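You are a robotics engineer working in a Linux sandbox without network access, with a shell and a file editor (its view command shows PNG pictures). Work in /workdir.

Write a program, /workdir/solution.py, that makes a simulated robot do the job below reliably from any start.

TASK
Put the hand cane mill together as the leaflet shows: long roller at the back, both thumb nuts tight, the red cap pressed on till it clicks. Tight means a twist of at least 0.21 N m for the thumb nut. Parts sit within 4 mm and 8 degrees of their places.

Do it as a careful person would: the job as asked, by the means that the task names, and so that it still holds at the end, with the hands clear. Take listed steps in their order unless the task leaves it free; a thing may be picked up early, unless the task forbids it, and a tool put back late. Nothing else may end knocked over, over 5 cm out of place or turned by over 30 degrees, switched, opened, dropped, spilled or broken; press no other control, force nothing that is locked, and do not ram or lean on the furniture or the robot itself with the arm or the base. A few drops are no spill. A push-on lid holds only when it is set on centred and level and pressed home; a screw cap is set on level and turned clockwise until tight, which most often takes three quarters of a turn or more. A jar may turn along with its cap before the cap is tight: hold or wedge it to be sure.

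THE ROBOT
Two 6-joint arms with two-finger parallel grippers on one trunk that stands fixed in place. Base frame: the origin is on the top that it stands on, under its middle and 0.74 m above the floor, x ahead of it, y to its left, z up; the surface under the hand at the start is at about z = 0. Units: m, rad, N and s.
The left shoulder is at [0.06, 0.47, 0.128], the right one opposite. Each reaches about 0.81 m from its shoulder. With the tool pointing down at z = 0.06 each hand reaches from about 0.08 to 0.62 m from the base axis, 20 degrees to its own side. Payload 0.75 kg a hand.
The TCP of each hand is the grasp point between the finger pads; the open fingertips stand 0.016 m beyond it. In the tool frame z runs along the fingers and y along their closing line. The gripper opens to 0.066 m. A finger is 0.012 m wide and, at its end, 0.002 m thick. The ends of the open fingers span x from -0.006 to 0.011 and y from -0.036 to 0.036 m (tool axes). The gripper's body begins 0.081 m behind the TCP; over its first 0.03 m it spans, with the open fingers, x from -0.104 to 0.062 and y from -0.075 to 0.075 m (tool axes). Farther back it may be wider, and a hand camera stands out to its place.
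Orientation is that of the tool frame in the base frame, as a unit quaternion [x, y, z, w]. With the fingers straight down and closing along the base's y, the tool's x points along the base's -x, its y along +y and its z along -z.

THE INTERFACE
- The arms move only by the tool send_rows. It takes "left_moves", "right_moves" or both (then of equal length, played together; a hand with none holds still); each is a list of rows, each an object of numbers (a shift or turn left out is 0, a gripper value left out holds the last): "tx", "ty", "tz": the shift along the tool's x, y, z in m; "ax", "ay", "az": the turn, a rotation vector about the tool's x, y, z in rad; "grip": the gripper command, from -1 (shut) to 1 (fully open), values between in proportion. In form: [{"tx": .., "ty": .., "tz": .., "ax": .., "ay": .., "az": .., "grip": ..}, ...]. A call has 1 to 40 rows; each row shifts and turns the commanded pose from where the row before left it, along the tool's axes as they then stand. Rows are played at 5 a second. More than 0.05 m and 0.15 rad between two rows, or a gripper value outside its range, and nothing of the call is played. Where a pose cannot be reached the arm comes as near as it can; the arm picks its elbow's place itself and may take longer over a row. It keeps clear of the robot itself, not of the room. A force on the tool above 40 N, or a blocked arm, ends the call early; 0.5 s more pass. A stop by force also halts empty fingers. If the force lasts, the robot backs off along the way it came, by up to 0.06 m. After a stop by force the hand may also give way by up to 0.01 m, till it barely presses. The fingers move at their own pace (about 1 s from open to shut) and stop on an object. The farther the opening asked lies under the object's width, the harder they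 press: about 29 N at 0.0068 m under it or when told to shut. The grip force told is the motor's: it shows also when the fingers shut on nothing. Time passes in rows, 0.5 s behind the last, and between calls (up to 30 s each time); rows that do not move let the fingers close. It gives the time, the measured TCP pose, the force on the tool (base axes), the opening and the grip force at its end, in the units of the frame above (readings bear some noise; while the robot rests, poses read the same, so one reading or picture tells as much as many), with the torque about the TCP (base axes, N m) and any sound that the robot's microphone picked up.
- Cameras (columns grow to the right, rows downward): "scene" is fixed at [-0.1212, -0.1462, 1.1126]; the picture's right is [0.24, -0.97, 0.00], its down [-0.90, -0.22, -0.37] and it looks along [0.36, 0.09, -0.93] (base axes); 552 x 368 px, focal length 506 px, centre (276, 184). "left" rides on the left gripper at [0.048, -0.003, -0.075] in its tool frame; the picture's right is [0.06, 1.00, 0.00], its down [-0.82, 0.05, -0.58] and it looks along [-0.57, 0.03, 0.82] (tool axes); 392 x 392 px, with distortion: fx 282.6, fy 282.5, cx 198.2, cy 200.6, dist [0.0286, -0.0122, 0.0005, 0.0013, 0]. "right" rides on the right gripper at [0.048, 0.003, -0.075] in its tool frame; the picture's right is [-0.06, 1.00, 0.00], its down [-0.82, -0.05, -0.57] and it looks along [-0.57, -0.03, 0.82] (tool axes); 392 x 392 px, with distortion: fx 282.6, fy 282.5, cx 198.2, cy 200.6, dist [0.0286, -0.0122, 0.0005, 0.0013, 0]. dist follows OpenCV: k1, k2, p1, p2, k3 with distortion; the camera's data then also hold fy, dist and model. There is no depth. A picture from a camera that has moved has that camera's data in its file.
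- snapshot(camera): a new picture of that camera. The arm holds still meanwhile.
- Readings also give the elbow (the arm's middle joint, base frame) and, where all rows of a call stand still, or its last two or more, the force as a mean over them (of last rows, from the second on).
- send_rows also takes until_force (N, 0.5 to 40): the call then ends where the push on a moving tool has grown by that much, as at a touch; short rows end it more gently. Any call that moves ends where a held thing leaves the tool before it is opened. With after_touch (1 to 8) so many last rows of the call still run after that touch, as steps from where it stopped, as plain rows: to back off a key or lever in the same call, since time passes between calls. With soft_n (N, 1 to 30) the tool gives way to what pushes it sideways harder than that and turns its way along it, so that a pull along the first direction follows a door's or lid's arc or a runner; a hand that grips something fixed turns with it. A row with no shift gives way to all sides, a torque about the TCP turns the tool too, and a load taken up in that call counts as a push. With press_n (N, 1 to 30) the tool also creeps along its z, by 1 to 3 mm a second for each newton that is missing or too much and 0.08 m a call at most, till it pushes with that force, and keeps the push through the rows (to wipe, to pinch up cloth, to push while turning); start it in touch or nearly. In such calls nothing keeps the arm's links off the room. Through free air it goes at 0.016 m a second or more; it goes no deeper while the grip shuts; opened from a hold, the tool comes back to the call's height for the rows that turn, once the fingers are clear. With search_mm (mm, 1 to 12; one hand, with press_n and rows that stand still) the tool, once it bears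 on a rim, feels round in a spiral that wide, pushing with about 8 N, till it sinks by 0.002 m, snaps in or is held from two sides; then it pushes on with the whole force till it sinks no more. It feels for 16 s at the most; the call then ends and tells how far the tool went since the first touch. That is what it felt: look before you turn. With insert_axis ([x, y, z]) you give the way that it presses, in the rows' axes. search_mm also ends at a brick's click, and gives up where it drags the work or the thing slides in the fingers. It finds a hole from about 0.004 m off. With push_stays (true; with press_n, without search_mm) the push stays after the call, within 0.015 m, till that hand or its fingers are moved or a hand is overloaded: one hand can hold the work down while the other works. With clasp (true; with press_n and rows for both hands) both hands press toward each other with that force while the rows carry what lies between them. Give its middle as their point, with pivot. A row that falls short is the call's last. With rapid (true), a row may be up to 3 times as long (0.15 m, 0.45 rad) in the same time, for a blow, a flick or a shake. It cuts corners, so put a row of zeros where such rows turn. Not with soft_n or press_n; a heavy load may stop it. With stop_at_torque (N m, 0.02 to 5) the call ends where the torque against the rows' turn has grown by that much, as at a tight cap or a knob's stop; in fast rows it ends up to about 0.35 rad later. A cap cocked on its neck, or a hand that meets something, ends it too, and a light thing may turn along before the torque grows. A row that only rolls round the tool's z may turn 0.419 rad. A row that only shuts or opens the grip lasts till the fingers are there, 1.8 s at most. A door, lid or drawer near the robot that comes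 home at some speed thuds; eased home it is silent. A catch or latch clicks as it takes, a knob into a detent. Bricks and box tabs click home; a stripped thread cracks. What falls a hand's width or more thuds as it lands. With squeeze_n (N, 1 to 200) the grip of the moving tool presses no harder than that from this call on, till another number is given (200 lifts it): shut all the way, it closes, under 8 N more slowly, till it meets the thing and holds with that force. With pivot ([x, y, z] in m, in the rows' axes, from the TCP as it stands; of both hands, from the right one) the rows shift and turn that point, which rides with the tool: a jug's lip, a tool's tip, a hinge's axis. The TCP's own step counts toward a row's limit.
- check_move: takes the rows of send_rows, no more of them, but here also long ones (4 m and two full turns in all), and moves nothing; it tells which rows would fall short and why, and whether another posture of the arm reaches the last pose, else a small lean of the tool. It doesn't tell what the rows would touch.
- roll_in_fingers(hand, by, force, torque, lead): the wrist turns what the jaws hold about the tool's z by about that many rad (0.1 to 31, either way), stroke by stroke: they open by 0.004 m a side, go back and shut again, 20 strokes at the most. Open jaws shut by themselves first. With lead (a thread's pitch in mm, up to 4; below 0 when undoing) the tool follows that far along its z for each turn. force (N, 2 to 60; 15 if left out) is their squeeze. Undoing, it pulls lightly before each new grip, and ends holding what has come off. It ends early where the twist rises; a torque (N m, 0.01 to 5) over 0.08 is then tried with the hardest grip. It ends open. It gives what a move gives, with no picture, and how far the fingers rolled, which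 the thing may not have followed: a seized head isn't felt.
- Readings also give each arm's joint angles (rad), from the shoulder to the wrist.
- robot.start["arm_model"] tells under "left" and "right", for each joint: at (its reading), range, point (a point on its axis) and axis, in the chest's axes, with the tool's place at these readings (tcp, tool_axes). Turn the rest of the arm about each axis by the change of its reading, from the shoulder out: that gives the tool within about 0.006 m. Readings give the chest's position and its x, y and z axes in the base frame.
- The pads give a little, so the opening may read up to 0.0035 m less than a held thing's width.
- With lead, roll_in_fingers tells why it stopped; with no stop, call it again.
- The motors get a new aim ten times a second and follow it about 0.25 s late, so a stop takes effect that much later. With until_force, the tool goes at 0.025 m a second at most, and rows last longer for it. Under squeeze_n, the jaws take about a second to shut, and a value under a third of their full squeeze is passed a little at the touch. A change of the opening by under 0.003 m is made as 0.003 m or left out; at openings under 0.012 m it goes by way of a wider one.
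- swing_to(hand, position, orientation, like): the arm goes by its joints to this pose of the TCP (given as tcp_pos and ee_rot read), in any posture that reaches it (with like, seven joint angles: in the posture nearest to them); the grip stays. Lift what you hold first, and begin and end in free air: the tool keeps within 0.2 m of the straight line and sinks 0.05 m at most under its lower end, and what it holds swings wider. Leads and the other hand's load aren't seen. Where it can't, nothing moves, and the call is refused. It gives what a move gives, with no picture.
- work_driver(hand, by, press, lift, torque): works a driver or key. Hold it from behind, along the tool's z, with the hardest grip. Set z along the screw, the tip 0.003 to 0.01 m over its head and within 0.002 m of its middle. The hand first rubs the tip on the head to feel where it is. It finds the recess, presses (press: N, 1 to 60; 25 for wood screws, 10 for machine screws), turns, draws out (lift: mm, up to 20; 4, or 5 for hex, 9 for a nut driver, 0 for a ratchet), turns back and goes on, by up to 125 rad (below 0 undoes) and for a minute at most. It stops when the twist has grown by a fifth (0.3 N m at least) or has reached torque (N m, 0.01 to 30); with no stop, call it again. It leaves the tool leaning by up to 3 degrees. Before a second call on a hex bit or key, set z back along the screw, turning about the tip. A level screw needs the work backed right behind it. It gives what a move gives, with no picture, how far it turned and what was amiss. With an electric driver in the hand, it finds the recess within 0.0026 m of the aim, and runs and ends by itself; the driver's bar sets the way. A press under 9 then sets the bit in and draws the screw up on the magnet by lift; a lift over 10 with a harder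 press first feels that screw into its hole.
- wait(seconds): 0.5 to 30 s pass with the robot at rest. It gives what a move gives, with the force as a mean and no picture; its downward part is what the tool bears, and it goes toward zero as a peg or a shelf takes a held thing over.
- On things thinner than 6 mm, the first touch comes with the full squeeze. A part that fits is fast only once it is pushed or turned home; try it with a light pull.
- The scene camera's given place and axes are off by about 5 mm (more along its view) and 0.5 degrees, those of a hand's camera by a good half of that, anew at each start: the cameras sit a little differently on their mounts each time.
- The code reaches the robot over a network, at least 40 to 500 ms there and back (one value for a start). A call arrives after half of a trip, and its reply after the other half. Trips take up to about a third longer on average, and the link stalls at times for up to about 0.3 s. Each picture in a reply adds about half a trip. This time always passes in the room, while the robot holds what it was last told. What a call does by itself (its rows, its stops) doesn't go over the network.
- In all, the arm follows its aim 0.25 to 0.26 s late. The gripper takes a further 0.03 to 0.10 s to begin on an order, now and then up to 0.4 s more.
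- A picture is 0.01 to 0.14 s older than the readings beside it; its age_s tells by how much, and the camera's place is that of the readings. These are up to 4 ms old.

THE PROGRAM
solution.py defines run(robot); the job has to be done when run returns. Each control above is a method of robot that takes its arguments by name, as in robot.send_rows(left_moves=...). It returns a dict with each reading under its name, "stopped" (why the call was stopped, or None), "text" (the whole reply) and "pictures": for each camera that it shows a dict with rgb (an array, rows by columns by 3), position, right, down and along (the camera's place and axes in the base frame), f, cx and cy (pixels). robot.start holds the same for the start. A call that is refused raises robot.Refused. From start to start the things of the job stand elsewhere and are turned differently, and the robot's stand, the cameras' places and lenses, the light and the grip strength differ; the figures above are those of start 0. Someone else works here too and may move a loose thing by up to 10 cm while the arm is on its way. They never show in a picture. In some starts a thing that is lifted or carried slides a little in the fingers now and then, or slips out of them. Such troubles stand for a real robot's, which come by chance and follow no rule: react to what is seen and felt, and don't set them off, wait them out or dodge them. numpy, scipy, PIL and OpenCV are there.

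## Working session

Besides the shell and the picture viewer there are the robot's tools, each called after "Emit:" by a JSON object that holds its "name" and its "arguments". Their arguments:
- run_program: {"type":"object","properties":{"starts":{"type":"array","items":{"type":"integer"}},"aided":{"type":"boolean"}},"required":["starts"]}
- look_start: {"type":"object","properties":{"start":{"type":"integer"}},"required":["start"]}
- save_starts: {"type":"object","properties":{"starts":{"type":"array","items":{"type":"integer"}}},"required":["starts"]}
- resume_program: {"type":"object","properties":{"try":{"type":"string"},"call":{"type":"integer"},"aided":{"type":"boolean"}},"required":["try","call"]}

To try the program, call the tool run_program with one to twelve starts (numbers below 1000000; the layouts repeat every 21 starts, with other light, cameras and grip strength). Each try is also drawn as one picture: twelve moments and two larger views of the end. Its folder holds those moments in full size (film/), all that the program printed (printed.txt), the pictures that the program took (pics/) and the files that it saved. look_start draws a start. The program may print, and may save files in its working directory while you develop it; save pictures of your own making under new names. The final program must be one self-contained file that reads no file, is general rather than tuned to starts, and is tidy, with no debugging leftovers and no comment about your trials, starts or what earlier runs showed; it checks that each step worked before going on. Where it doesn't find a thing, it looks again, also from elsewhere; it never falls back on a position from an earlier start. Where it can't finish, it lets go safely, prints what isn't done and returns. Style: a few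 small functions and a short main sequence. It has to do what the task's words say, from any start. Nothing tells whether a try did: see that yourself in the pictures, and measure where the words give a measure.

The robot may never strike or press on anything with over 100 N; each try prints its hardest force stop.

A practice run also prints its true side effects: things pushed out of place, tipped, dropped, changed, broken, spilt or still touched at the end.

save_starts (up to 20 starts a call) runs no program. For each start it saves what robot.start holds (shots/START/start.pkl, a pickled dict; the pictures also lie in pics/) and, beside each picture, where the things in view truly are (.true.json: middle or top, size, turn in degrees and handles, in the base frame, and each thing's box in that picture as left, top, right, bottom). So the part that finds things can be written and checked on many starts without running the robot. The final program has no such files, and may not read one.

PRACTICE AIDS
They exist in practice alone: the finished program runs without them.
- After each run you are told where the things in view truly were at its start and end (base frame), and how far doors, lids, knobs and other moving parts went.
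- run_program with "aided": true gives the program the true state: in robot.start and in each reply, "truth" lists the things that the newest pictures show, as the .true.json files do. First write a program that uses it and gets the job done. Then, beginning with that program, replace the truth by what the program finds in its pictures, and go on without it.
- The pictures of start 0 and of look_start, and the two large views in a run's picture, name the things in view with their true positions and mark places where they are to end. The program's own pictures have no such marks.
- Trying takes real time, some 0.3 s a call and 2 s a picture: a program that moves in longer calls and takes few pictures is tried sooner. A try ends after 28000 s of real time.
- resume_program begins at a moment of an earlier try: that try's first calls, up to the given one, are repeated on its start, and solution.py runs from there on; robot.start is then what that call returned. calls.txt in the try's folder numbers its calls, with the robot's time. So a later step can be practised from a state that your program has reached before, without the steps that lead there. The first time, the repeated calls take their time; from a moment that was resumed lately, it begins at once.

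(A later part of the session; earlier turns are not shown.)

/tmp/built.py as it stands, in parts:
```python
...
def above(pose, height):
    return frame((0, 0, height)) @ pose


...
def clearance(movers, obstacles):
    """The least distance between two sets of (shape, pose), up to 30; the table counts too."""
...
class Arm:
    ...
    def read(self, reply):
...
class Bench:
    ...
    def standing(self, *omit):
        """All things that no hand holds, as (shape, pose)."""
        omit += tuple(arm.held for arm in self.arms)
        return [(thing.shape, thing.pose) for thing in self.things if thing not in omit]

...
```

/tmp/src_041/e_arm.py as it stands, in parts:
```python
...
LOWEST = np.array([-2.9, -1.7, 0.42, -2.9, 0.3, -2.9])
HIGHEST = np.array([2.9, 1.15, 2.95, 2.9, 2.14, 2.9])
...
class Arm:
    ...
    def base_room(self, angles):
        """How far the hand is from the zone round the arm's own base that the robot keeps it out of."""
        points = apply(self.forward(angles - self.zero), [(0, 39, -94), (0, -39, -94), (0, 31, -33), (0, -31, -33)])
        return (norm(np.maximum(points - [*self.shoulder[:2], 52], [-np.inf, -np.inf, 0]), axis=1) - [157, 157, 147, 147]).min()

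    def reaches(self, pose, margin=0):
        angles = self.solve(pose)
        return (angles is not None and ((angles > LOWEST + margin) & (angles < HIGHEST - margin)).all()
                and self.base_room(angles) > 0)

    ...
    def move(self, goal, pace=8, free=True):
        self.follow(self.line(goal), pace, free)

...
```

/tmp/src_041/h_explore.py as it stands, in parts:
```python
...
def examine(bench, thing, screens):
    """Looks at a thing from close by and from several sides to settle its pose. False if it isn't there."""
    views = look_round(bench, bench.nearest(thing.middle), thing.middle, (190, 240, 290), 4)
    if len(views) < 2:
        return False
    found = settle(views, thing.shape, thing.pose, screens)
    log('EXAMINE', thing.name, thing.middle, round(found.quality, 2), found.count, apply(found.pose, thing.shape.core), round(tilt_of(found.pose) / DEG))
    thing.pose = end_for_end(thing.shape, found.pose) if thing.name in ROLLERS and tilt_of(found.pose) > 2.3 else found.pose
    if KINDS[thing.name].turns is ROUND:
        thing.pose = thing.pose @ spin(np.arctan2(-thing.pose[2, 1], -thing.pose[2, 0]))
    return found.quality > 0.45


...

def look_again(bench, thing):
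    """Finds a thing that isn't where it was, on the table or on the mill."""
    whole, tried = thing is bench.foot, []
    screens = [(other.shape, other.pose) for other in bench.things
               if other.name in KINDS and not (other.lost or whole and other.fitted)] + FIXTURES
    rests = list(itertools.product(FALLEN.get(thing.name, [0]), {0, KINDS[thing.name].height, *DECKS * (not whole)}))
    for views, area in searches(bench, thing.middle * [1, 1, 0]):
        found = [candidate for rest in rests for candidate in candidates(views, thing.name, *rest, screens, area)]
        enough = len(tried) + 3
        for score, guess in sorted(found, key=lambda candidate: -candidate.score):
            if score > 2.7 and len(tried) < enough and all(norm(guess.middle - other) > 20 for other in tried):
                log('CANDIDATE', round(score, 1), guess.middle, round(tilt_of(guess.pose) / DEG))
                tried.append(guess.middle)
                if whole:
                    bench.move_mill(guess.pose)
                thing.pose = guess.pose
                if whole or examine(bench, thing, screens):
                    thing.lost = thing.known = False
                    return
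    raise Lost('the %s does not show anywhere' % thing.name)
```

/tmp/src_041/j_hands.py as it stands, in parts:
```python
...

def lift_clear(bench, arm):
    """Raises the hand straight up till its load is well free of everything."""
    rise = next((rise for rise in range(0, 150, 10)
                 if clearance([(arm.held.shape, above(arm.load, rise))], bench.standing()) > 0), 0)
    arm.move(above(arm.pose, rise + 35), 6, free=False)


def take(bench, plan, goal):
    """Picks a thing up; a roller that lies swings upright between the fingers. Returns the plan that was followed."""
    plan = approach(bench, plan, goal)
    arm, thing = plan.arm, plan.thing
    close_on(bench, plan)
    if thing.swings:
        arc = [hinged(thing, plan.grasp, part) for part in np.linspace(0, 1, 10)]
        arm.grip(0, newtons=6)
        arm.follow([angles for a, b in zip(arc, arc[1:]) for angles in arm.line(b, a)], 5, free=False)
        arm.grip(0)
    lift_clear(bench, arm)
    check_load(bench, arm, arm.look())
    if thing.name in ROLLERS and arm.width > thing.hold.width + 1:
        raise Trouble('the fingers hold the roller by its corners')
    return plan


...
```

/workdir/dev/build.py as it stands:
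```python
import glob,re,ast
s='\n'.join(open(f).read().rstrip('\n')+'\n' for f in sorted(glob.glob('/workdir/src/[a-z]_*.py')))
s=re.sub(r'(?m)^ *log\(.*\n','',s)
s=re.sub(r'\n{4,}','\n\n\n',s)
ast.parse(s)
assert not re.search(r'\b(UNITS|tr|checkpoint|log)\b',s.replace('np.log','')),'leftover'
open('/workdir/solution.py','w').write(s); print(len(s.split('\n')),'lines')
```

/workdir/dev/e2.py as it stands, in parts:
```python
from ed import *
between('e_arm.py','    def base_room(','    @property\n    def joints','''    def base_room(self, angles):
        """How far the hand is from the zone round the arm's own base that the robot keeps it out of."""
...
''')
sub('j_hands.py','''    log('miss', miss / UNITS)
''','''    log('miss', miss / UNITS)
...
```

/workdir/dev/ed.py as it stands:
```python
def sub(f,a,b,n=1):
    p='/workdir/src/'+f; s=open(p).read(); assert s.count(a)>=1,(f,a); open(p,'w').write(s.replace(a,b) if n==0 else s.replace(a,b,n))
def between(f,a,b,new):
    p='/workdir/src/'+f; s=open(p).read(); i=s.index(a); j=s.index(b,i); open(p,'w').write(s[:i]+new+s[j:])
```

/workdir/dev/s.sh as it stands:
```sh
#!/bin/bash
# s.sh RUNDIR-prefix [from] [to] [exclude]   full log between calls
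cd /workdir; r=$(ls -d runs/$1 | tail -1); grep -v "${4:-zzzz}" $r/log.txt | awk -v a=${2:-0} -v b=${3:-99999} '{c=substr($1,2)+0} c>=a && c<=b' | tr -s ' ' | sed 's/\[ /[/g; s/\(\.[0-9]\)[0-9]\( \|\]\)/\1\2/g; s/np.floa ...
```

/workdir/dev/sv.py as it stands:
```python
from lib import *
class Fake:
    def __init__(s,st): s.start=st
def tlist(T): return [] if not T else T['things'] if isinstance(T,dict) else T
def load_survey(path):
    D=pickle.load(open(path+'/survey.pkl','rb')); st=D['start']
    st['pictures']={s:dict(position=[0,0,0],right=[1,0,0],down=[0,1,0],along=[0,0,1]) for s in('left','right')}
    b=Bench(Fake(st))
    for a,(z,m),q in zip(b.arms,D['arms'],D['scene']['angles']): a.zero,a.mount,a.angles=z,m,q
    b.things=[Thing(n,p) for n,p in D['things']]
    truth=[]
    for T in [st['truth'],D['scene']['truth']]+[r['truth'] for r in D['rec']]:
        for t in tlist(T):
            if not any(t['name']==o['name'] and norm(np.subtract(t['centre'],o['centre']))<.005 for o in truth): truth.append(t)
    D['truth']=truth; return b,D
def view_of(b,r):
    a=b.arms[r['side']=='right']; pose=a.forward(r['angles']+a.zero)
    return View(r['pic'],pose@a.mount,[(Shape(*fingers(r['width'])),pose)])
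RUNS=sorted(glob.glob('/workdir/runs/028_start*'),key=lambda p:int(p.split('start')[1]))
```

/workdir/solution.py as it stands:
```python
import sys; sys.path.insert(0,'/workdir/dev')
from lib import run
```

```bash
cd /workdir; W=150 dev/s.sh 042_start58 100 136 'SIGHT' | head -60;  W=150 dev/s.sh 042_start58 262 301 'SIGHT' | head -60; grep -h "PECK" runs/042_*/log.txt | awk '{n=$4; if($5=="roller"||$5=="gear") n=$4" "$5; k=(index($0," IN ")?"IN":"stuck"); c[n" "k]++} END{for(x in c) print x,c[x]}' | sort
```

```text
c103 #0 ROLLER short roller [486.6 325.1 45.7 ] [1.4 0.2]
c103 #0 AUDIT 22 
c103 #0 ===== cup t298 cpu96
c103 #0 PLAN cup left 12.5 lean 24 [306.0 342.9 15. ]
c111 #3 miss [-0.4 -0.5 -0.7 0.0 -0.2 0.3]
c114 #3 alt 0.4 0.9 [1.0 0. 3.8 0.1 0.1 0.7]
c114 #3 LOAD cup 0.9 [2.3 0.0 4.3 -0.0 0.6 1.0] 30.4
c118 #5 MILL 0.8 441 [-0.7 0.0 2.1 -0.3 0.0 -0.1]
c118 #5 LOAD cup 0.9 [-0.0 -0.0 0.1 -0.0 0.2 0.1] 30.4
c118 #6 SEEN [-3.8 -1.8 27.6 -0.0 -0.0 -0.2]
c119 #6 at [-0.0 0.6 19.0] F [0. -1.5 1.5] strain -inf 0 
c121 #7 MILL 0.7 386 [-0.0 0.2 0.4 -0.1 -0.1 0.1 ]
c121 #7 LOAD cup 0.9 [0.0 0.0 -0.0 0.0 0. -0.1] 30.4
c121 #8 SEEN [0.1 0.5 15.6 -0.1 -0.0 0.2]
c121 #8 at [0.3 0.6 15.5] F [0.7 0.7 1.8] strain -inf 0 
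c122 #8 at [-1.3 0.6 14.3] F [0. 1.1 0.5] strain 0.0 0 
c123 #8 at [-0.2 0.7 13.0] F [-0.3 2. 1.2] strain 0.7 0 
c124 #8 at [0.4 -0.8 10.8] F [-0.4 -3.1 1.7] strain 1.2 0 
c125 #8 at [0.4 -0.8 10.5] F [-0.6 -2.6 1.5] strain 1.8 0.8 
c126 #8 at [0.4 -0.7 10.3] F [0. 1.6 1. ] strain 2.2 1.7 
c127 #8 at [1.5 -1.5 10.3] F [-1.1 1.8 11. ] strain 18.5 8.0 
c128 #8 stirred 1.2
c128 #8 at [1.7 -1.7 10.3 ] F [-0.3 4.2 6.1] strain 5.6 0 
c129 #8 stirred 1.8
c129 #8 at [1.7 -1.6 9.9] F [-0.9 7.5 9.2] strain 8.7 0 
c130 #8 stirred 2.4
c130 #8 at [2.7 -2.8 9.7] F [-0.1 -1.1 4.2] strain 3.7 0 
c131 #8 at [2.7 -2.9 9.7] F [-1.4 7.4 11.4] strain 16.7 5.8 
c132 #8 stirred 3
c132 #8 at [3.6 -3.3 9.1] F [0.5 4.6 10.6] strain 10.1 0 
c133 #9 MILL 0.7 413 [-0.1 0.2 -0.0 0.0 0.1 0.0]
c133 #9 LOAD cup 0.8 [-1. 0.1 -0.3 -0.0 6.4 -0.2] 30.4
c133 #10 SEEN [1.7 -1.5 10.1 3.0 4.0 0.2]
c133 #10 PECK cup [0. 0.] stuck [1.7 -1.6 10.1] 
c136 #11 MILL 0.7 386 [0.1 -0.2 -0.0 0.0 -0. -0.1]
c136 #11 LOAD cup 0.8 [0.7 -0.1 -1.1 0.2 1.4 -1.1] 30.4
c136 #12 SEEN [-2.9 2.9 16.2 0.6 2.0 1.1]
c136 #12 TROUBLE the cup has shifted too far in the fingers
c272 #54 miss [-0.6 1.0 -0.4 -0.1 -0.1 0.1]
c276 #54 LOAD bush 0.9 [-0.4 0.0 0.2 -0.0 0.2 0.0] 30.6
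c280 #56 MILL 0.7 942 [0.1 1.1 1.8 0.3 -0.4 -0.5]
c280 #56 LOAD bush 0.8 [-0.0 0.0 -0.0 -0.0 -0.5 0.2 ] 30.6
c280 #57 SEEN [2.2 0.4 20.9 0.5 -0.3 0.2]
c281 #57 at [0.7 0.4 17.8] F [0.3 -1.3 2. ] strain -inf 0 
c283 #58 MILL 0.8 1016 [-1.0 0.5 0.8 -0.0 0.2 -0.2]
c283 #58 LOAD bush 0.8 [0.0 0.0 -0.0 0. -0.0 0.0] 30.6
c283 #59 SEEN [-0.6 -0.1 16.0 -0.1 0.2 -0.0]
c283 #59 at [-0.4 -0.4 16.0] F [0.2 -1.2 1.8] strain -inf 0 
c284 #59 at [-0.6 -0.1 14.5] F [0.7 -2.2 1.3] strain 0.0 0 
c285 #59 at [-0.8 0.0 13.4] F [-0.1 -1.5 1.2] strain -0.1 0.0 
c286 #59 at [-0.5 0.1 13.3] F [-0.5 1.4 2.6] strain 2.2 0.9 
c287 #59 at [0.4 0.0 13.0] F [-0.5 -3.1 3.5] strain 3.9 1.7 
c288 #59 at [0.2 -0.0 12.9] F [-1. 3.5 4.4] strain 5.8 2.7 
c289 #59 stirred 1.2
c289 #59 at [0.0 0.2 12.7 ] F [-1.7 4.6 3.1] strain 1.8 0 
c290 #59 at [0.3 -0.1 12.5] F [-0.7 0.8 2.5] strain 2.2 1.0 
c291 #59 at [0.2 -0.6 12.4] F [-0.4 1.6 4.8] strain 5.4 1.9 
c292 #59 at [0.2 -1.4 12.3 ] F [-0.9 -1.1 4.5] strain 6.3 3.1 
c293 #59 stirred 1.8
c293 #59 at [0.3 -1.9 11.9] F [1.9 -3.4 6. ] strain 4.7 0 
c294 #59 at [0.3 -1.8 11.9] F [0. -3.1 6.6] strain 6.4 1.1 
c295 #59 stirred 2.4
c295 #59 at [0.5 -2.4 11.6] F [0.3 -2.4 4.5] strain 3.2 0 
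c296 #59 at [0.4 -2.3 11.7] F [-0.6 0.3 4.9] strain 4.8 1.2 
c297 #59 at [0.4 -2.2 11.7] F [-1. 4. 4.6] strain 5.6 2.3 
c298 #59 stirred 3
c298 #59 at [0.1 -2.9 10.8] F [-0.2 1.3 5.1] strain 3.8 0 
c299 #59 at [0.1 -2.9 10.8] F [-1.1 1.2 5.2] strain 5.0 1.1 
c300 #59 at [0.1 -2.9 10.8] F [-1.7 5.8 5.5] strain 6.4 2.2 
c301 #60 MILL 0.8 1069 [0.2 0.2 -0.2 0.0 -0.1 -0.0]
c301 #60 LOAD bush 0.6 [0.1 0.2 -0.8 -0.2 11.0 1.5] 30.2
c301 #61 SEEN [0.4 1.9 11.8 9.5 -3.9 -1.6]
c301 #61 TROUBLE the bush has shifted too far in the fingers
bush IN 36
bush stuck 4
cap IN 11
crank IN 12
crank stuck 1
cup IN 12
cup stuck 1
drive gear IN 12
gear IN 24
long roller IN 12
nut IN 24
plate IN 12
short roller IN 24
spacer IN 24
```

```bash
cd /workdir/dev; python3 - <<'E'
from ed import *
sub('e_arm.py',"""        return (angles is not None and ((angles > LOWEST + margin) & (angles < HIGHEST - margin)).all()
                and self.base_room(angles) > 0)""","""        return (angles is not None and np.minimum(angles - self.zero - LOWEST, HIGHEST - angles + self.zero).min() > margin
                and self.base_room(angles) > 0)""")
between('j_hands.py','def lift_clear(','def take(','''def lift_clear(bench, arm):
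    """Raises the hand straight up till its load is well free of everything, or as far as it can go."""
    free = next((rise for rise in range(0, 150, 10)
                 if clearance([(arm.held.shape, above(arm.load, rise))], bench.standing()) > 0), 0)
    goal = next(filter(arm.reaches, (above(arm.pose, rise) for rise in range(free + 35, 0, -5))), None)
    if goal is not None:
        arm.move(goal, 6, free=False)


''')
sub('h_explore.py',"return found.quality > 0.45","return found.quality > 0.51")
sub('h_explore.py',"""        for score, guess in sorted(found, key=lambda candidate: -candidate.score):
            if score > 2.7 and len(tried)""","""        for score, guess in sorted(found, key=likelihood, reverse=True):
            if score > 2.7 and len(tried)""")
sub('h_explore.py',"def look_again(",'''def likelihood(candidate):
    """A candidate's score; that of a gear on its teeth counts less, as any straight edge looks like one."""
    return candidate.score * (0.4 if candidate.thing.lying and candidate.thing.name.endswith('gear') else 1)


def look_again(''')
E
export OMP_NUM_THREADS=1 OPENBLAS_NUM_THREADS=1; cat dry.py | head -60
```

```text
from sv import *
import lib
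class Kin:
    class Refused(Exception): pass
    def __init__(s,st): s.start=st
def dry(i):
    b,D=load_survey(RUNS[i]); b.robot=Kin(None); things,_=pickle.load(open(RUNS[i]+'/found.pkl','rb'))
    b.things=[Thing(n,p@spin(-np.pi/2) if n=='crank' and OLD else p) for n,p in things]
    b.things+=[Thing('wall',t.pose@frame((225,0,0))) for t in b.things if t.name=='leaflet']
    T=[truth_pose(t) for t in D['truth']]
    for t in b.things:
        c=[P for n,P in T if n==t.name and P is not None and norm(P[:3,3]-t.pose[:3,3])<15]
        if c and not t.lying and t.name!='foot': t.pose=frame(t.pose[:3,3])@spin(yaw_of(c[0]))
    out=[]
    def log(*a):
        if a[0]=='PLAN': out.append(f'{a[1][:2]}:{a[2][0]}{a[3]:.0f}/{a[5]}')
        if a[0] in('SHIFT','TROUBLE'): out.append(f'[{a[0]} {a[1]}]')
    lib.log=log; lib.checkpoint=lambda b:0; lib.complete=lambda *a:None
    def follow(self,path,pace=30,free=True):
        for q in path:
            if not self.reaches(self.forward(q),-0.05): out.append('UNREACH')
        self.angles=path[-1]-self.zero; self.aim=self.forward(self.angles)
    def grip(self,w,newtons=200): self.width=max(w,self.held.hold.width-2) if self.held else w
    Arm.follow=follow; Arm.grip=grip; Arm.look=lambda s:None
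    for a in b.arms: a.force=0
    lib.sight=lambda bench,arm,thing,span,sigma:setattr(thing,'pose',above(thing.pose,-thing.bottom) if thing.bottom<0 else thing.pose)
    lib.outlook=lambda b,a,g:g; lib.lower=lambda arm,seat,*a,**k: arm.move(seat@inv(arm.grasp))
    lib.check_load=lambda *a:True; lib.check_mill=lambda *a:None; lib.refit=lambda v,s,g,*a:Fit(g,1,100)
    def put(bench,arm,place,ledges):
        arm.move(bench.foot.pose@place@inv(arm.grasp))
        if arm.held.name=='nut': out.append('R%.1f'%np.diff(lib.wrist_range(bench,arm))[0])
        t=lib.let_go(arm)
        if t.name=='cap':
            t0=time.time(); arm,P=lib.plan_press(bench,t,apply(t.pose,(0,0,19))); bench.park(bench.other(arm)); arm.grip(0); bench.travel(arm,above(P,20)); out.append('P%.0f/%.1fs'%(180-tilt_of(P)/DEG,time.time()-t0))
        return t
    t0=time.time()
    try:
        for st in STEPS: lib.screw_on=put if st.name=="nut" else None; lib.carry_out(b,st._replace(put=put))
    except (Trouble,Lost,AttributeError) as e: out.append("FAILED "+str(e))
    lib.withdraw(b)
    print(RUNS[i].split('_')[-1],' '.join(out),round(time.time()-t0),flush=True)
OLD=True
if __name__=='__main__':
    for i in map(int,sys.argv[1:]): dry(i)
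```

```bash
cd /workdir/dev; export OMP_NUM_THREADS=1 OPENBLAS_NUM_THREADS=1; nproc; for i in 0 2 3 4; do python3 dry.py $i 2>&1 | tail -3 & done; wait
```

```text
1
start7 cu:l8/0 bu:l9/0 bu:l9/0 bu:l13/12 sh:l3/0 sh:l4/0 lo:l3/0 sp:l4/0 sp:l18/50 pl:r17/36 nu:r13/0 R5.5 [SHIFT nut] nu:r5/0 nu:l7/0 R5.5 dr:l11/36 ge:l10/12 [SHIFT gear] ge:r8/0 ge:l8/0 cr:r14/45 ca:l8/0 P0/0.9s 43
start0 cu:r14/36 bu:r11/0 bu:r12/12 bu:l16/24 sh:l8/24 [SHIFT gear] ge:r6/0 sh:r9/24 lo:l11/36 sp:r6/0 sp:l6/12 pl:r8/0 nu:r7/0 R5.5 [SHIFT nut] nu:r10/12 nu:r10/0 R5.5 dr:r5/0 ge:r8/0 ge:r9/0 cr:r6/0 ca:l16/36 P0/0.9s 44
start5 cu:l7/0 bu:l9/0 bu:l9/0 bu:l13/12 sh:l2/0 sh:l6/12 lo:l8/24 sp:l4/0 sp:l10/24 pl:r8/0 nu:r7/0 R5.5 [SHIFT nut] nu:r7/0 nu:l9/0 R5.5 dr:r6/0 ge:r8/0 ge:r15/36 cr:r7/0 ca:l11/12 P0/0.7s 46
start3 cu:l7/0 bu:l9/0 bu:l9/0 bu:l12/12 sh:l6/12 [SHIFT spacer] sp:l3/0 sh:l7/24 lo:l6/12 sp:l4/0 sp:r4/0 pl:r8/0 nu:r7/0 R5.5 nu:r11/0 R5.5 dr:r5/0 ge:r8/0 ge:r8/0 cr:r6/0 ca:l11/12 P0/0.7s 47
```

```bash
cd /workdir; python3 dev/build.py && python3 - <<'E'
import ast,builtins,sys
src=open('/workdir/solution.py').read(); t=ast.parse(src)
ns={}; exec(compile(src,'s','exec'),ns)
import symtable
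def walk(tb):
    for s in tb.get_symbols():
        if s.is_global() and s.is_referenced() and s.get_name() not in ns and not hasattr(builtins,s.get_name()): print('undefined',s.get_name(),tb.get_name())
    for c in tb.get_children(): walk(c)
walk(symtable.symtable(src,'s','exec'))
names=[n.id for n in ast.walk(t) if isinstance(n,ast.Name) and isinstance(n.ctx,ast.Load)]+[n.attr for n in ast.walk(t) if isinstance(n,ast.Attribute)]
for n in ast.walk(t):
    if isinstance(n,(ast.FunctionDef,ast.ClassDef)) and n.name not in names and not n.name.startswith('__'): print('unused',n.name)
for k in ns:
    if k.isupper() and k not in names: print('unused',k)
print(max(map(len,src.split('\n'))))
E
cp solution.py /tmp/built_043.py
```

```text
1997 lines
undefined y top
undefined x top
undefined stud top
undefined at top
undefined z top
undefined point top
undefined name top
undefined swing top
undefined self top
138
```

Emit:
{"name": "run_program", "arguments": {"starts": [63,64,65,66,67,68,69,70,71,72,73,74], "aided": false}}

```text
start 63: the program ran to its end; ended at 2018 s after 1072 calls; force stops 0; side effects: none; picture: runs/043_start63/film.png
truly, at the start (base frame, m): mill foot middle [0.211, -0.147, 0.061], turned -79.0 degrees; long roller middle [0.32, 0.212, 0.07], turned -108.0 degrees; drive gear middle [0.188, -0.615, 0.012], turned 131.0 degrees; bush middle [0.341, 0.033, 0.011], turned -166.0 degrees; short roller middle [0.407, 0.332, 0.052], turned -136.0 degrees; gear middle [0.41, -0.113, 0.008], turned -144.0 degrees; bush middle [0.213, 0.056, 0.011], turned -115.0 degrees; short roller middle [0.428, -0.056, 0.022], turned 0.0 degrees; gear middle [0.274, -0.5, 0.008], turned 49.0 degrees; spacer middle [0.191, 0.112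, 0.034], turned 53.0 degrees; spacer middle [0.495, -0.164, 0.034], turned -107.0 degrees; strainer cup middle [0.305, 0.145, 0.015], turned 32.0 degrees; bearing plate middle [0.382, -0.404, 0.018], turned -81.0 degrees; crank middle [0.478, -0.345, 0.032], turned 88.0 degrees; thumb nut middle [0.166, -0.34, 0.008], turned 121.0 degrees; thumb nut middle [0.194, -0.453, 0.008], turned 106.0 degrees
truly, at the end (base frame, m): mill foot middle [0.211, -0.147, 0.061], turned -79.0 degrees; drive gear middle [0.242, -0.141, 0.122], turned -81.0 degrees; short roller middle [0.212, -0.107, 0.073], turned -154.0 degrees; gear middle [0.212, -0.106, 0.117], turned -153.0 degrees; short roller middle [0.226, -0.184, 0.073], turned -34.0 degrees; gear middle [0.226, -0.184, 0.117], turned 145.0 degrees; strainer cup middle [0.187, -0.15, 0.031], turned 1.0 degrees; bearing plate middle [0.23, -0.144, 0.103], turned -79.0 degrees; crank middle [0.278, -0.134, 0.164], turned 11.0 degrees; thumb nut middle [0.21, -0.04, 0.115], turned 159.0 degrees; thumb nut middle [0.249, -0.247, 0.115], turned 141.0 degrees; crank cap middle [0.241, -0.141, 0.159], turned 133.0 degrees; plate rest middle [0.383, -0.403, 0.007], turned -81.0 degrees
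Trouble with the spacer: the spacer does not sit in its place.
The mill is put together.

start 64: the program ran to its end; ended at 2664 s after 1350 calls; force stops 0; side effects: none; picture: runs/043_start64/film.png
truly, at the start (base frame, m): mill foot middle [0.212, -0.112, 0.061], turned -84.0 degrees; bush middle [0.397, -0.045, 0.011], turned 10.0 degrees; long roller middle [0.461, 0.248, 0.022], turned -90.0 degrees; drive gear middle [0.302, -0.479, 0.012], turned 140.0 degrees; bush middle [0.182, 0.156, 0.011], turned -172.0 degrees; short roller middle [0.442, 0.331, 0.052], turned -112.0 degrees; gear middle [0.384, -0.121, 0.008], turned -29.0 degrees; bush middle [0.264, 0.073, 0.011], turned 95.0 degrees; short roller middle [0.224, 0.205, 0.022], turned -91.0 degrees; gear middle [0.306, -0.666, 0.008], turned 79.0 degrees; spacer middle [0.148, 0.266, 0.034], turned 138.0 degrees; spacer middle [0.423, 0.023, 0.034], turned 89.0 degrees; strainer cup middle [0.07, 0.056, 0.015], turned -153.0 degrees; bearing plate middle [0.435, -0.409, 0.018], turned -95.0 degrees; crank middle [0.122, -0.61, 0.032], turned 62.0 degrees; thumb nut middle [0.187, -0.366, 0.008], turned -159.0 degrees
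truly, at the end (base frame, m): mill foot middle [0.212, -0.112, 0.061], turned -84.0 degrees; long roller middle [0.243, -0.108, 0.091], turned -174.0 degrees; drive gear middle [0.243, -0.108, 0.122], turned -83.0 degrees; short roller middle [0.216, -0.071, 0.073], turned -159.0 degrees; gear middle [0.216, -0.071, 0.117], turned 21.0 degrees; short roller middle [0.225, -0.151, 0.073], turned -69.0 degrees; gear middle [0.225, -0.15, 0.117], turned -159.0 degrees; strainer cup middle [0.187, -0.114, 0.031], turned -120.0 degrees; bearing plate middle [0.231, -0.109, 0.103], turned -84.0 degrees; crank middle [0.28, -0.103, 0.164], turned 7.0 degrees; thumb nut middle [0.22, -0.005, 0.115], turned -136.0 degrees; thumb nut middle [0.242, -0.214, 0.115], turned -45.0 degrees; crank cap middle [0.243, -0.108, 0.159], turned 121.0 degrees; plate rest middle [0.435, -0.409, 0.007], turned -95.0 degrees; roller block middle [0.337, 0.224, 0.013], turned -89.0 degrees
Trouble with the bush: the left arm stopped short.
Trouble with the long roller: the left arm stopped short.
Trouble with the plate: the plate has shifted too far in the fingers.
The mill is put together.

start 65: the program ran to its end; ended at 1959 s after 1029 calls; force stops 0; side effects: none; picture: runs/043_start65/film.png
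truly, at the start (base frame, m): mill foot middle [0.265, 0.056, 0.061], turned -94.0 degrees; bush middle [0.398, -0.049, 0.011], turned -22.0 degrees; long roller middle [0.47, 0.342, 0.07], turned 164.0 degrees; drive gear middle [0.277, -0.279, 0.012], turned 80.0 degrees; bush middle [0.287, 0.333, 0.011], turned -63.0 degrees; short roller middle [0.554, 0.37, 0.052], turned 95.0 degrees; gear middle [0.034, -0.114, 0.008], turned 13.0 degrees; short roller middle [0.219, 0.252, 0.052], turned -6.0 degrees; gear middle [0.257, -0.467, 0.008], turned -113.0 degrees; spacer middle [0.139, 0.164, 0.034], turned 12.0 degrees; spacer middle [0.236, 0.304, 0.034], turned 5.0 degrees; strainer cup middle [0.427, 0.075, 0.015], turned 86.0 degrees; bearing plate middle [0.391, -0.329, 0.018], turned -94.0 degrees; crank middle [0.249, -0.343, 0.032], turned 176.0 degrees; thumb nut middle [0.349, -0.157, 0.008], turned -8.0 degrees; thumb nut middle [0.105, -0.289, 0.008], turned -84.0 degrees
truly, at the end (base frame, m): mill foot middle [0.266, 0.056, 0.061], turned -94.0 degrees; long roller middle [0.296, 0.054, 0.091], turned 86.0 degrees; drive gear middle [0.296, 0.054, 0.122], turned 86.0 degrees; short roller middle [0.275, 0.095, 0.073], turned 42.0 degrees; gear middle [0.275, 0.096, 0.117], turned 42.0 degrees; short roller middle [0.27, 0.016, 0.073], turned 11.0 degrees; gear middle [0.271, 0.016, 0.117], turned -79.0 degrees; spacer middle [0.277, -0.05, 0.064], turned 1.0 degrees; strainer cup middle [0.241, 0.058, 0.031], turned 102.0 degrees; bearing plate middle [0.284, 0.054, 0.103], turned -93.0 degrees; crank middle [0.333, 0.051, 0.164], turned -4.0 degrees; thumb nut middle [0.278, -0.05, 0.115], turned -109.0 degrees; crank cap middle [0.296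, 0.054, 0.159], turned 84.0 degrees; roller block middle [0.4, 0.33, 0.013], turned -90.0 degrees; plate rest middle [0.391, -0.329, 0.007], turned -94.0 degrees
The mill is put together.

start 66: the program ran to its end; ended at 1918 s after 1035 calls; force stops 0; side effects: none; picture: runs/043_start66/film.png
truly, at the start (base frame, m): mill foot middle [0.136, -0.05, 0.061], turned -91.0 degrees; bush middle [0.275, 0.146, 0.011], turned -87.0 degrees; long roller middle [0.363, 0.215, 0.077], turned -82.0 degrees; drive gear middle [0.326, -0.15, 0.012], turned 90.0 degrees; bush middle [0.128, 0.249, 0.011], turned 102.0 degrees; short roller middle [0.462, 0.328, 0.022], turned 94.0 degrees; gear middle [0.502, -0.273, 0.008], turned -62.0 degrees; bush middle [0.181, 0.189, 0.011], turned 89.0 degrees; short roller middle [0.419, 0.025, 0.052], turned 21.0 degrees; gear middle [0.206, -0.394, 0.008], turned 73.0 degrees; spacer middle [0.498, 0.313, 0.034], turned -21.0 degrees; spacer middle [0.43, 0.448, 0.034], turned 89.0 degrees; strainer cup middle [0.207, 0.361, 0.015], turned 77.0 degrees; bearing plate middle [0.405, -0.325, 0.018], turned -90.0 degrees; crank middle [0.277, -0.26, 0.032], turned -111.0 degrees; thumb nut middle [0.251, -0.146, 0.008], turned -76.0 degrees
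truly, at the end (base frame, m): mill foot middle [0.136, -0.05, 0.061], turned -91.0 degrees; drive gear middle [0.167, -0.051, 0.122], turned 90.0 degrees; short roller middle [0.143, -0.091, 0.073], turned -16.0 degrees; gear middle [0.144, -0.011, 0.117], turned 15.0 degrees; short roller middle [0.144, -0.011, 0.073], turned 15.0 degrees; gear middle [0.143, -0.091, 0.117], turned 74.0 degrees; strainer cup middle [0.112, -0.05, 0.031], turned 91.0 degrees; bearing plate middle [0.155, -0.051, 0.103], turned -91.0 degrees; crank middle [0.205, -0.052, 0.164], turned -1.0 degrees; thumb nut middle [0.157, 0.054, 0.115], turned -24.0 degrees; thumb nut middle [0.153, -0.156, 0.115], turned -113.0 degrees; crank cap middle [0.167, -0.052, 0.159], turned -44.0 degrees; plate rest middle [0.405, -0.325, 0.007], turned -90.0 degrees
Trouble with the bush: the bush is not where it should be.
The mill is put together.

start 67: the program ran to its end; ended at 2256 s after 1025 calls; force stops 0; side effects: none; picture: runs/043_start67/film.png
truly, at the start (base frame, m): mill foot middle [0.27, -0.034, 0.061], turned -96.0 degrees; bush middle [0.057, 0.221, 0.011], turned -6.0 degrees; long roller middle [0.529, 0.205, 0.07], turned 50.0 degrees; drive gear middle [0.48, -0.389, 0.012], turned -10.0 degrees; bush middle [0.395, 0.409, 0.011], turned -79.0 degrees; short roller middle [0.534, 0.288, 0.052], turned -133.0 degrees; gear middle [0.239, -0.231, 0.008], turned -106.0 degrees; bush middle [0.119, 0.348, 0.011], turned -15.0 degrees; short roller middle [0.451, 0.055, 0.052], turned -141.0 degrees; spacer middle [0.486, -0.004, 0.034], turned 99.0 degrees; spacer middle [0.439, -0.015, 0.034], turned 159.0 degrees; strainer cup middle [0.269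, 0.402, 0.015], turned 18.0 degrees; bearing plate middle [0.398, -0.402, 0.018], turned -92.0 degrees; crank middle [0.413, -0.14, 0.032], turned 79.0 degrees; thumb nut middle [0.133, -0.254, 0.008], turned 13.0 degrees; thumb nut middle [0.193, -0.326, 0.008], turned -30.0 degrees
truly, at the end (base frame, m): mill foot middle [0.27, -0.034, 0.061], turned -96.0 degrees; drive gear middle [0.3, -0.037, 0.122], turned 85.0 degrees; short roller middle [0.28, 0.005, 0.073], turned -139.0 degrees; gear middle [0.28, 0.006, 0.117], turned -49.0 degrees; short roller middle [0.274, -0.075, 0.073], turned -171.0 degrees; gear middle [0.274, -0.074, 0.117], turned 99.0 degrees; strainer cup middle [0.246, -0.033, 0.031], turned -10.0 degrees; bearing plate middle [0.289, -0.036, 0.103], turned -95.0 degrees; crank middle [0.338, -0.041, 0.164], turned -5.0 degrees; thumb nut middle [0.278, -0.14, 0.115], turned -14.0 degrees; thumb nut middle [0.299, 0.069, 0.115], turned 6.0 degrees; crank cap middle [0.301, -0.037, 0.159], turned -169.0 degrees; plate rest middle [0.398, -0.402, 0.007], turned -92.0 degrees
Trouble with the short roller: the fingers do not get round the short roller.
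The mill is put together.

start 68: the program ran to its end; ended at 2318 s after 1096 calls; force stops 0; side effects: none; picture: runs/043_start68/film.png
truly, at the start (base frame, m): mill foot middle [0.195, -0.002, 0.061], turned -109.0 degrees; bush middle [0.04, 0.173, 0.011], turned 49.0 degrees; long roller middle [0.566, 0.262, 0.07], turned 44.0 degrees; drive gear middle [0.369, -0.029, 0.012], turned 73.0 degrees; bush middle [0.435, 0.008, 0.011], turned -83.0 degrees; short roller middle [0.322, 0.493, 0.052], turned -22.0 degrees; gear middle [0.186, -0.405, 0.008], turned -179.0 degrees; bush middle [0.221, 0.337, 0.011], turned -63.0 degrees; short roller middle [0.366, 0.06, 0.022], turned -14.0 degrees; gear middle [0.294, -0.365, 0.008], turned 169.0 degrees; spacer middle [0.251, 0.259, 0.034], turned 50.0 degrees; spacer middle [0.459, 0.237, 0.034], turned 20.0 degrees; strainer cup middle [0.283, 0.355, 0.015], turned -106.0 degrees; bearing plate middle [0.436, -0.246, 0.018], turned -93.0 degrees; crank middle [0.226, -0.555, 0.032], turned 70.0 degrees; thumb nut middle [0.207, -0.216, 0.008], turned -77.0 degrees
truly, at the end (base frame, m): mill foot middle [0.195, -0.002, 0.061], turned -109.0 degrees; drive gear middle [0.225, -0.011, 0.122], turned 71.0 degrees; short roller middle [0.216, 0.033, 0.073], turned -64.0 degrees; gear middle [0.216, 0.034, 0.117], turned 116.0 degrees; short roller middle [0.19, -0.042, 0.073], turned 26.0 degrees; gear middle [0.19, -0.041, 0.117], turned -154.0 degrees; strainer cup middle [0.172, 0.005, 0.031], turned -136.0 degrees; bearing plate middle [0.214, -0.008, 0.103], turned -109.0 degrees; crank middle [0.261, -0.023, 0.164], turned -18.0 degrees; thumb nut middle [0.179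, -0.107, 0.115], turned -86.0 degrees; thumb nut middle [0.247, 0.091, 0.115], turned -49.0 degrees; crank cap middle [0.225, -0.012, 0.159], turned 129.0 degrees; roller block middle [0.371, 0.256, 0.013], turned -83.0 degrees
The mill is put together.

start 69: the program ran to its end; ended at 2051 s after 1012 calls; force stops 0; side effects: none; picture: runs/043_start69/film.png
truly, at the start (base frame, m): mill foot middle [0.203, -0.033, 0.061], turned -57.0 degrees; bush middle [0.446, 0.055, 0.011], turned 2.0 degrees; long roller middle [0.23, 0.356, 0.07], turned 53.0 degrees; drive gear middle [0.428, -0.072, 0.012], turned 179.0 degrees; bush middle [0.389, 0.001, 0.011], turned -83.0 degrees; short roller middle [0.359, 0.453, 0.052], turned -135.0 degrees; gear middle [0.318, -0.491, 0.008], turned 112.0 degrees; bush middle [0.102, 0.192, 0.011], turned -152.0 degrees; short roller middle [0.279, 0.188, 0.052], turned 49.0 degrees; gear middle [0.321, -0.249, 0.008], turned 174.0 degrees; spacer middle [0.391, 0.112, 0.034], turned -25.0 degrees; spacer middle [0.137, 0.285, 0.034], turned 65.0 degrees; strainer cup middle [0.46, 0.112, 0.015], turned 113.0 degrees; bearing plate middle [0.418, -0.269, 0.018], turned -82.0 degrees; crank middle [0.283, -0.346, 0.032], turned -155.0 degrees; thumb nut middle [0.2, -0.231, 0.008], turned 0.0 degrees
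truly, at the end (base frame, m): mill foot middle [0.203, -0.033, 0.061], turned -57.0 degrees; long roller middle [0.23, -0.017, 0.091], turned 33.0 degrees; drive gear middle [0.23, -0.016, 0.122], turned -147.0 degrees; short roller middle [0.189, 0.004, 0.073], turned 108.0 degrees; gear middle [0.231, -0.062, 0.117], turned -163.0 degrees; short roller middle [0.231, -0.063, 0.073], turned 17.0 degrees; gear middle [0.189, 0.004, 0.117], turned -72.0 degrees; strainer cup middle [0.182, -0.048, 0.031], turned -45.0 degrees; bearing plate middle [0.22, -0.023, 0.103], turned -57.0 degrees; crank middle [0.261, 0.004, 0.164], turned 33.0 degrees; thumb nut middle [0.163, 0.066, 0.115], turned 38.0 degrees; thumb nut middle [0.276, -0.111, 0.115], turned 81.0 degrees; crank cap middle [0.23, -0.017, 0.159], turned 138.0 degrees; roller block middle [0.4, 0.28, 0.013], turned -90.0 degrees; plate rest middle [0.418, -0.269, 0.007], turned -82.0 degrees
The mill is put together.

start 70: the program ran to its end; ended at 1194 s after 621 calls; force stops 0; side effects: none; picture: runs/043_start70/film.png
truly, at the start (base frame, m): mill foot middle [0.195, 0.151, 0.061], turned -77.0 degrees; bush middle [0.616, 0.307, 0.011], turned 84.0 degrees; long roller middle [0.537, 0.369, 0.07], turned 99.0 degrees; drive gear middle [0.394, -0.093, 0.012], turned -85.0 degrees; bush middle [0.3, 0.524, 0.011], turned -110.0 degrees; short roller middle [0.507, 0.459, 0.022], turned 91.0 degrees; gear middle [0.401, 0.007, 0.008], turned 172.0 degrees; bush middle [0.192, 0.373, 0.011], turned -9.0 degrees; short roller middle [0.443, 0.148, 0.052], turned 178.0 degrees; gear middle [0.097, -0.315, 0.008], turned 149.0 degrees; spacer middle [0.544, 0.414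, 0.01], turned 92.0 degrees; spacer middle [0.394, 0.582, 0.034], turned -125.0 degrees; strainer cup middle [0.379, 0.127, 0.015], turned 30.0 degrees; bearing plate middle [0.433, -0.26, 0.018], turned -91.0 degrees; crank middle [0.301, -0.282, 0.032], turned 38.0 degrees; thumb nut middle [0.116, -0.108, 0.008], turned 118.0 degrees
truly, at the end (base frame, m): mill foot middle [0.195, 0.151, 0.061], turned -77.0 degrees; bush middle [0.224, 0.157, 0.028], turned 23.0 degrees; long roller middle [0.537, 0.369, 0.07], turned 99.0 degrees; drive gear middle [0.394, -0.093, 0.012], turned -85.0 degrees; bush middle [0.211, 0.113, 0.028], turned 45.0 degrees; short roller middle [0.332, 0.269, 0.022], turned 91.0 degrees; gear middle [0.401, 0.007, 0.008], turned 172.0 degrees; short roller middle [0.194, 0.19, 0.073], turned 118.0 degrees; gear middle [0.097, -0.315, 0.008], turned 149.0 degrees; spacer middle [0.544, 0.414, 0.01], turned 92.0 degrees; spacer middle [0.394, 0.582, 0.034], turned -125.0 degrees; strainer cup middle [0.171, 0.144, 0.031], turned 0.0 degrees; bearing plate middle [0.433, -0.26, 0.018], turned -91.0 degrees; crank middle [0.301, -0.282, 0.032], turned 38.0 degrees; thumb nut middle [0.116, -0.108, 0.008], turned 118.0 degrees; thumb nut middle [0.318, -0.11, 0.008], turned 24.0 degrees
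Trouble with the bush: the bush has shifted too far in the fingers.
Trouble with the short roller: the fingers hold the roller by its corners.
Trouble with the short roller: the fingers hold the roller by its corners.
Trouble with the short roller: the fingers hold the roller by its corners.
Trouble with the short roller: the fingers hold the roller by its corners.
Trouble with the short roller: the fingers hold the roller by its corners.
Trouble with the short roller: the fingers hold the roller by its corners.
Trouble with the short roller: the left arm stopped short.
Trouble with the short roller: the fingers hold the roller by its corners.
Stopped: the short roller is not in its place. Not done: short roller, long roller, spacer, plate, nut, drive gear, gear, crank, cap.

start 71: the program ran to its end; ended at 2090 s after 989 calls; force stops 0; side effects: none; picture: runs/043_start71/film.png
truly, at the start (base frame, m): mill foot middle [0.223, -0.117, 0.061], turned -83.0 degrees; bush middle [0.493, 0.15, 0.011], turned 32.0 degrees; long roller middle [0.387, 0.179, 0.077], turned -90.0 degrees; drive gear middle [0.209, -0.336, 0.012], turned 172.0 degrees; bush middle [0.424, -0.083, 0.011], turned 100.0 degrees; short roller middle [0.329, 0.356, 0.052], turned -88.0 degrees; gear middle [0.358, -0.265, 0.008], turned -177.0 degrees; bush middle [0.257, 0.176, 0.011], turned 35.0 degrees; short roller middle [0.277, 0.092, 0.022], turned 90.0 degrees; gear middle [0.315, -0.521, 0.008], turned 10.0 degrees; spacer middle [0.378, -0.027, 0.034], turned 60.0 degrees; spacer middle [0.351, -0.1, 0.034], turned 105.0 degrees; strainer cup middle [0.262, 0.321, 0.015], turned -31.0 degrees; bearing plate middle [0.418, -0.441, 0.018], turned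 -92.0 degrees; crank middle [0.196, -0.495, 0.032], turned 79.0 degrees; thumb nut middle [0.28, -0.361, 0.008], turned 0.0 degrees
truly, at the end (base frame, m): mill foot middle [0.224, -0.117, 0.061], turned -83.0 degrees; drive gear middle [0.255, -0.114, 0.122], turned -174.0 degrees; short roller middle [0.228, -0.078, 0.073], turned -158.0 degrees; gear middle [0.237, -0.156, 0.117], turned -158.0 degrees; short roller middle [0.236, -0.157, 0.073], turned 112.0 degrees; gear middle [0.228, -0.077, 0.117], turned 113.0 degrees; strainer cup middle [0.2, -0.121, 0.031], turned -120.0 degrees; bearing plate middle [0.243, -0.116, 0.103], turned -84.0 degrees; crank middle [0.292, -0.11, 0.164], turned 6.0 degrees; thumb nut middle [0.23, -0.011, 0.115], turned 44.0 degrees; thumb nut middle [0.254, -0.22, 0.115], turned -177.0 degrees; crank cap middle [0.255, -0.114, 0.159], turned 80.0 degrees; plate rest middle [0.418, -0.441, 0.007], turned -92.0 degrees
The mill is put together.

start 72: the program ran to its end; ended at 2365 s after 1046 calls; force stops 0; side effects: none; picture: runs/043_start72/film.png
truly, at the start (base frame, m): mill foot middle [0.229, -0.056, 0.061], turned -66.0 degrees; bush middle [0.387, -0.189, 0.011], turned 153.0 degrees; long roller middle [0.4, 0.18, 0.077], turned -90.0 degrees; drive gear middle [0.317, -0.416, 0.012], turned -60.0 degrees; bush middle [0.152, 0.332, 0.011], turned 46.0 degrees; short roller middle [0.4, 0.26, 0.059], turned -90.0 degrees; gear middle [0.299, -0.287, 0.008], turned 133.0 degrees; bush middle [0.49, 0.14, 0.011], turned -157.0 degrees; short roller middle [0.418, 0.014, 0.052], turned 42.0 degrees; gear middle [0.172, -0.564, 0.008], turned 4.0 degrees; spacer middle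 [0.364, 0.384, 0.034], turned -89.0 degrees; spacer middle [0.32, 0.358, 0.034], turned 132.0 degrees; strainer cup middle [0.523, 0.33, 0.015], turned -87.0 degrees; bearing plate middle [0.442, -0.446, 0.018], turned -96.0 degrees; crank middle [0.284, -0.617, 0.032], turned 125.0 degrees; thumb nut middle [0.053, -0.196, 0.008], turned -119.0 degrees
truly, at the end (base frame, m): mill foot middle [0.229, -0.057, 0.061], turned -66.0 degrees; long roller middle [0.256, -0.045, 0.091], turned -156.0 degrees; drive gear middle [0.257, -0.045, 0.122], turned 24.0 degrees; short roller middle [0.219, -0.018, 0.073], turned -170.0 degrees; gear middle [0.251, -0.09, 0.117], turned 158.0 degrees; short roller middle [0.251, -0.09, 0.073], turned 69.0 degrees; gear middle [0.219, -0.017, 0.117], turned -171.0 degrees; spacer middle [0.204, 0.047, 0.064], turned 177.0 degrees; spacer middle [0.289, -0.144, 0.064], turned 81.0 degrees; strainer cup middle [0.205, -0.067, 0.031], turned 168.0 degrees; bearing plate middle [0.246, -0.049, 0.103], turned -66.0 degrees; crank middle [0.29, -0.03, 0.164], turned 25.0 degrees; thumb nut middle [0.288, -0.145, 0.115], turned -175.0 degrees; crank cap middle [0.256, -0.045, 0.159], turned 68.0 degrees; plate rest middle [0.442, -0.446, 0.007], turned -96.0 degrees
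Trouble with the spacer: the spacer has shifted too far in the fingers.
The mill is put together.

start 73: the program ran to its end; ended at 2081 s after 1106 calls; force stops 0; side effects: none; picture: runs/043_start73/film.png
truly, at the start (base frame, m): mill foot middle [0.209, 0.06, 0.061], turned -87.0 degrees; bush middle [0.334, 0.152, 0.011], turned -72.0 degrees; long roller middle [0.51, 0.429, 0.022], turned -110.0 degrees; drive gear middle [0.115, -0.242, 0.012], turned -118.0 degrees; bush middle [0.415, 0.089, 0.011], turned 112.0 degrees; short roller middle [0.616, 0.449, 0.022], turned -93.0 degrees; gear middle [0.384, 0.013, 0.008], turned -66.0 degrees; bush middle [0.289, 0.275, 0.011], turned -82.0 degrees; short roller middle [0.42, 0.247, 0.052], turned -13.0 degrees; gear middle [0.379, -0.383, 0.008], turned -30.0 degrees; spacer middle [0.275, 0.443, 0.034], turned 9.0 degrees; spacer middle [0.182, 0.29, 0.034], turned 165.0 degrees; strainer cup middle [0.053, 0.29, 0.015], turned 94.0 degrees; bearing plate middle [0.403, -0.204, 0.018], turned -89.0 degrees; crank middle [0.206, -0.367, 0.032], turned 145.0 degrees; thumb nut middle [0.254, -0.153, 0.008], turned -51.0 degrees
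truly, at the end (base frame, m): mill foot middle [0.209, 0.06, 0.061], turned -87.0 degrees; drive gear middle [0.239, 0.062, 0.122], turned -87.0 degrees; short roller middle [0.213, 0.1, 0.073], turned -162.0 degrees; gear middle [0.214, 0.1, 0.117], turned -72.0 degrees; short roller middle [0.218, 0.021, 0.073], turned -72.0 degrees; gear middle [0.218, 0.021, 0.117], turned 18.0 degrees; strainer cup middle [0.185, 0.058, 0.031], turned 163.0 degrees; bearing plate middle [0.228, 0.062, 0.103], turned -87.0 degrees; crank middle [0.277, 0.064, 0.164], turned 3.0 degrees; thumb nut middle [0.234, -0.044, 0.115], turned -44.0 degrees; thumb nut middle [0.222, 0.166, 0.115], turned 129.0 degrees; crank cap middle [0.239, 0.062, 0.159], turned 27.0 degrees; roller block middle [0.396, 0.399, 0.013], turned -90.0 degrees
Trouble with the bush: the bush is not where it should be.
The mill is put together.

start 74: the program ran to its end; ended at 2554 s after 1222 calls; force stops 0; side effects: none; picture: runs/043_start74/film.png
truly, at the start (base frame, m): mill foot middle [0.257, -0.112, 0.061], turned -90.0 degrees; bush middle [0.327, 0.064, 0.011], turned -121.0 degrees; long roller middle [0.282, 0.239, 0.07], turned -41.0 degrees; drive gear middle [0.42, -0.093, 0.012], turned -175.0 degrees; bush middle [0.099, 0.346, 0.011], turned 98.0 degrees; short roller middle [0.349, 0.356, 0.052], turned -45.0 degrees; bush middle [0.327, 0.17, 0.011], turned 107.0 degrees; short roller middle [0.47, 0.176, 0.052], turned 65.0 degrees; gear middle [0.348, -0.311, 0.008], turned 61.0 degrees; spacer middle [0.089, 0.058, 0.034], turned 142.0 degrees; spacer middle [0.16, 0.029, 0.034], turned -90.0 degrees; strainer cup middle [0.124, 0.166, 0.015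], turned 69.0 degrees; bearing plate middle [0.338, -0.499, 0.018], turned -98.0 degrees; crank middle [0.232, -0.599, 0.032], turned 60.0 degrees; thumb nut middle [0.154, -0.2, 0.008], turned 91.0 degrees; thumb nut middle [0.186, -0.366, 0.008], turned -85.0 degrees
truly, at the end (base frame, m): mill foot middle [0.257, -0.112, 0.061], turned -90.0 degrees; drive gear middle [0.288, -0.112, 0.122], turned -90.0 degrees; short roller middle [0.265, -0.073, 0.073], turned -76.0 degrees; gear middle [0.265, -0.073, 0.117], turned -165.0 degrees; short roller middle [0.265, -0.152, 0.073], turned 15.0 degrees; gear middle [0.265, -0.152, 0.117], turned 105.0 degrees; strainer cup middle [0.233, -0.113, 0.031], turned 85.0 degrees; bearing plate middle [0.276, -0.112, 0.103], turned -90.0 degrees; crank middle [0.325, -0.113, 0.164], turned 0.0 degrees; thumb nut middle [0.276, -0.007, 0.115], turned 34.0 degrees; thumb nut middle [0.276, -0.217, 0.115], turned -97.0 degrees; crank cap middle [0.288, -0.112, 0.159], turned 89.0 degrees; plate rest middle [0.338, -0.499, 0.007], turned -98.0 degrees
Trouble with the long roller: the fingers hold the roller by its corners.
Trouble with the plate: the right arm stopped short.
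Trouble with the drive gear: the right arm stopped short.
Trouble with the crank: the right arm stopped short.
The mill is put together.
```

```bash
cd /workdir; cmp solution.py /tmp/built_043.py && echo same; ls runs/043_start70; ls runs/043_start70/pics | grep png | tr '\n' ' '; echo; sed -n 1,5p runs/043_start70/calls.txt; cat runs/043_start70/printed.txt
```

```text
same
calls.txt
film
film.png
pics
printed.txt
solution.py
000_left.png 000_right.png 000_scene.png 001_left.png 003_right.png 008_scene.png 011_left.png 014_left.png 016_left.png 019_left.png 021_left.png 026_left.png 029_left.png 033_left.png 035_left.png 038_left.png 040_left.png 043_left.png 045_left.png 048_left.png 050_left.png 053_left.png 056_left.png 058_left.png 062_right.png 065_right.png 067_right.png 069_right.png 072_right.png 074_right.png 076_right.png 079_right.png 081_right.png 084_right.png 086_right.png 088_right.png 091_right.png 093_right.png 095_right.png 098_right.png 100_right.png 102_right.png 106_left.png 109_left.png 111_left.png 114_left.png 116_left.png 119_left.png 122_left.png 125_left.png 127_left.png 132_left.png 135_left.png 137_left.png 140_left.png 143_left.png 146_left.png 159_left.png 162_left.png 166_left.png 169_left.png 171_left.png 174_left.png 178_left.png 181_left.png 195_left.png 197_left.png 219_left.png 222_left.png 226_left.png 245_left.png 249_left.png 252_left.png 254_left.png 258_left.png 260_left.png 263_left.png 277_left.png 280_left.png 283_left.png 286_left.png 288_left.png 291_left.png 294_left.png 297_left.png 309_left.png 312_left.png 316_left.png 319_left.png 321_left.png 326_left.png 329_left.png 332_left.png 346_left.png 349_left.png 352_left.png 355_left.png 358_left.png 362_left.png 365_left.png 367_left.png 381_left.png 395_left.png 398_left.png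 401_left.png 404_left.png 406_left.png 415_left.png 418_left.png 420_left.png 432_left.png 435_left.png 438_left.png 440_left.png 444_left.png 447_left.png 449_left.png 462_left.png 465_left.png 468_left.png 470_left.png 474_left.png 477_left.png 479_left.png 491_left.png 494_left.png 497_left.png 499_left.png 502_left.png 505_left.png 507_left.png 515_left.png 519_left.png 522_left.png 524_left.png 527_left.png 530_left.png 532_left.png 543_left.png 546_left.png 549_left.png 551_left.png 555_left.png 558_left.png 560_left.png 573_left.png 576_left.png 579_left.png 581_left.png 592_left.png 594_left.png 596_left.png 598_left.png 600_left.png 602_left.png 604_left.png 606_left.png 608_left.png 612_left.png 615_left.png 618_left.png 620_left.png 623_left.png 625_left.png 
1 0.1 s snapshot
2 1.1 s swing_to
3 1.2 s snapshot
4 2.2 s swing_to
5 5.9 s send_rows
Trouble with the bush: the bush has shifted too far in the fingers.
Trouble with the short roller: the fingers hold the roller by its corners.
Trouble with the short roller: the fingers hold the roller by its corners.
Trouble with the short roller: the fingers hold the roller by its corners.
Trouble with the short roller: the fingers hold the roller by its corners.
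Trouble with the short roller: the fingers hold the roller by its corners.
Trouble with the short roller: the fingers hold the roller by its corners.
Trouble with the short roller: the left arm stopped short.
Trouble with the short roller: the fingers hold the roller by its corners.
Stopped: the short roller is not in its place. Not done: short roller, long roller, spacer, plate, nut, drive gear, gear, crank, cap.
```

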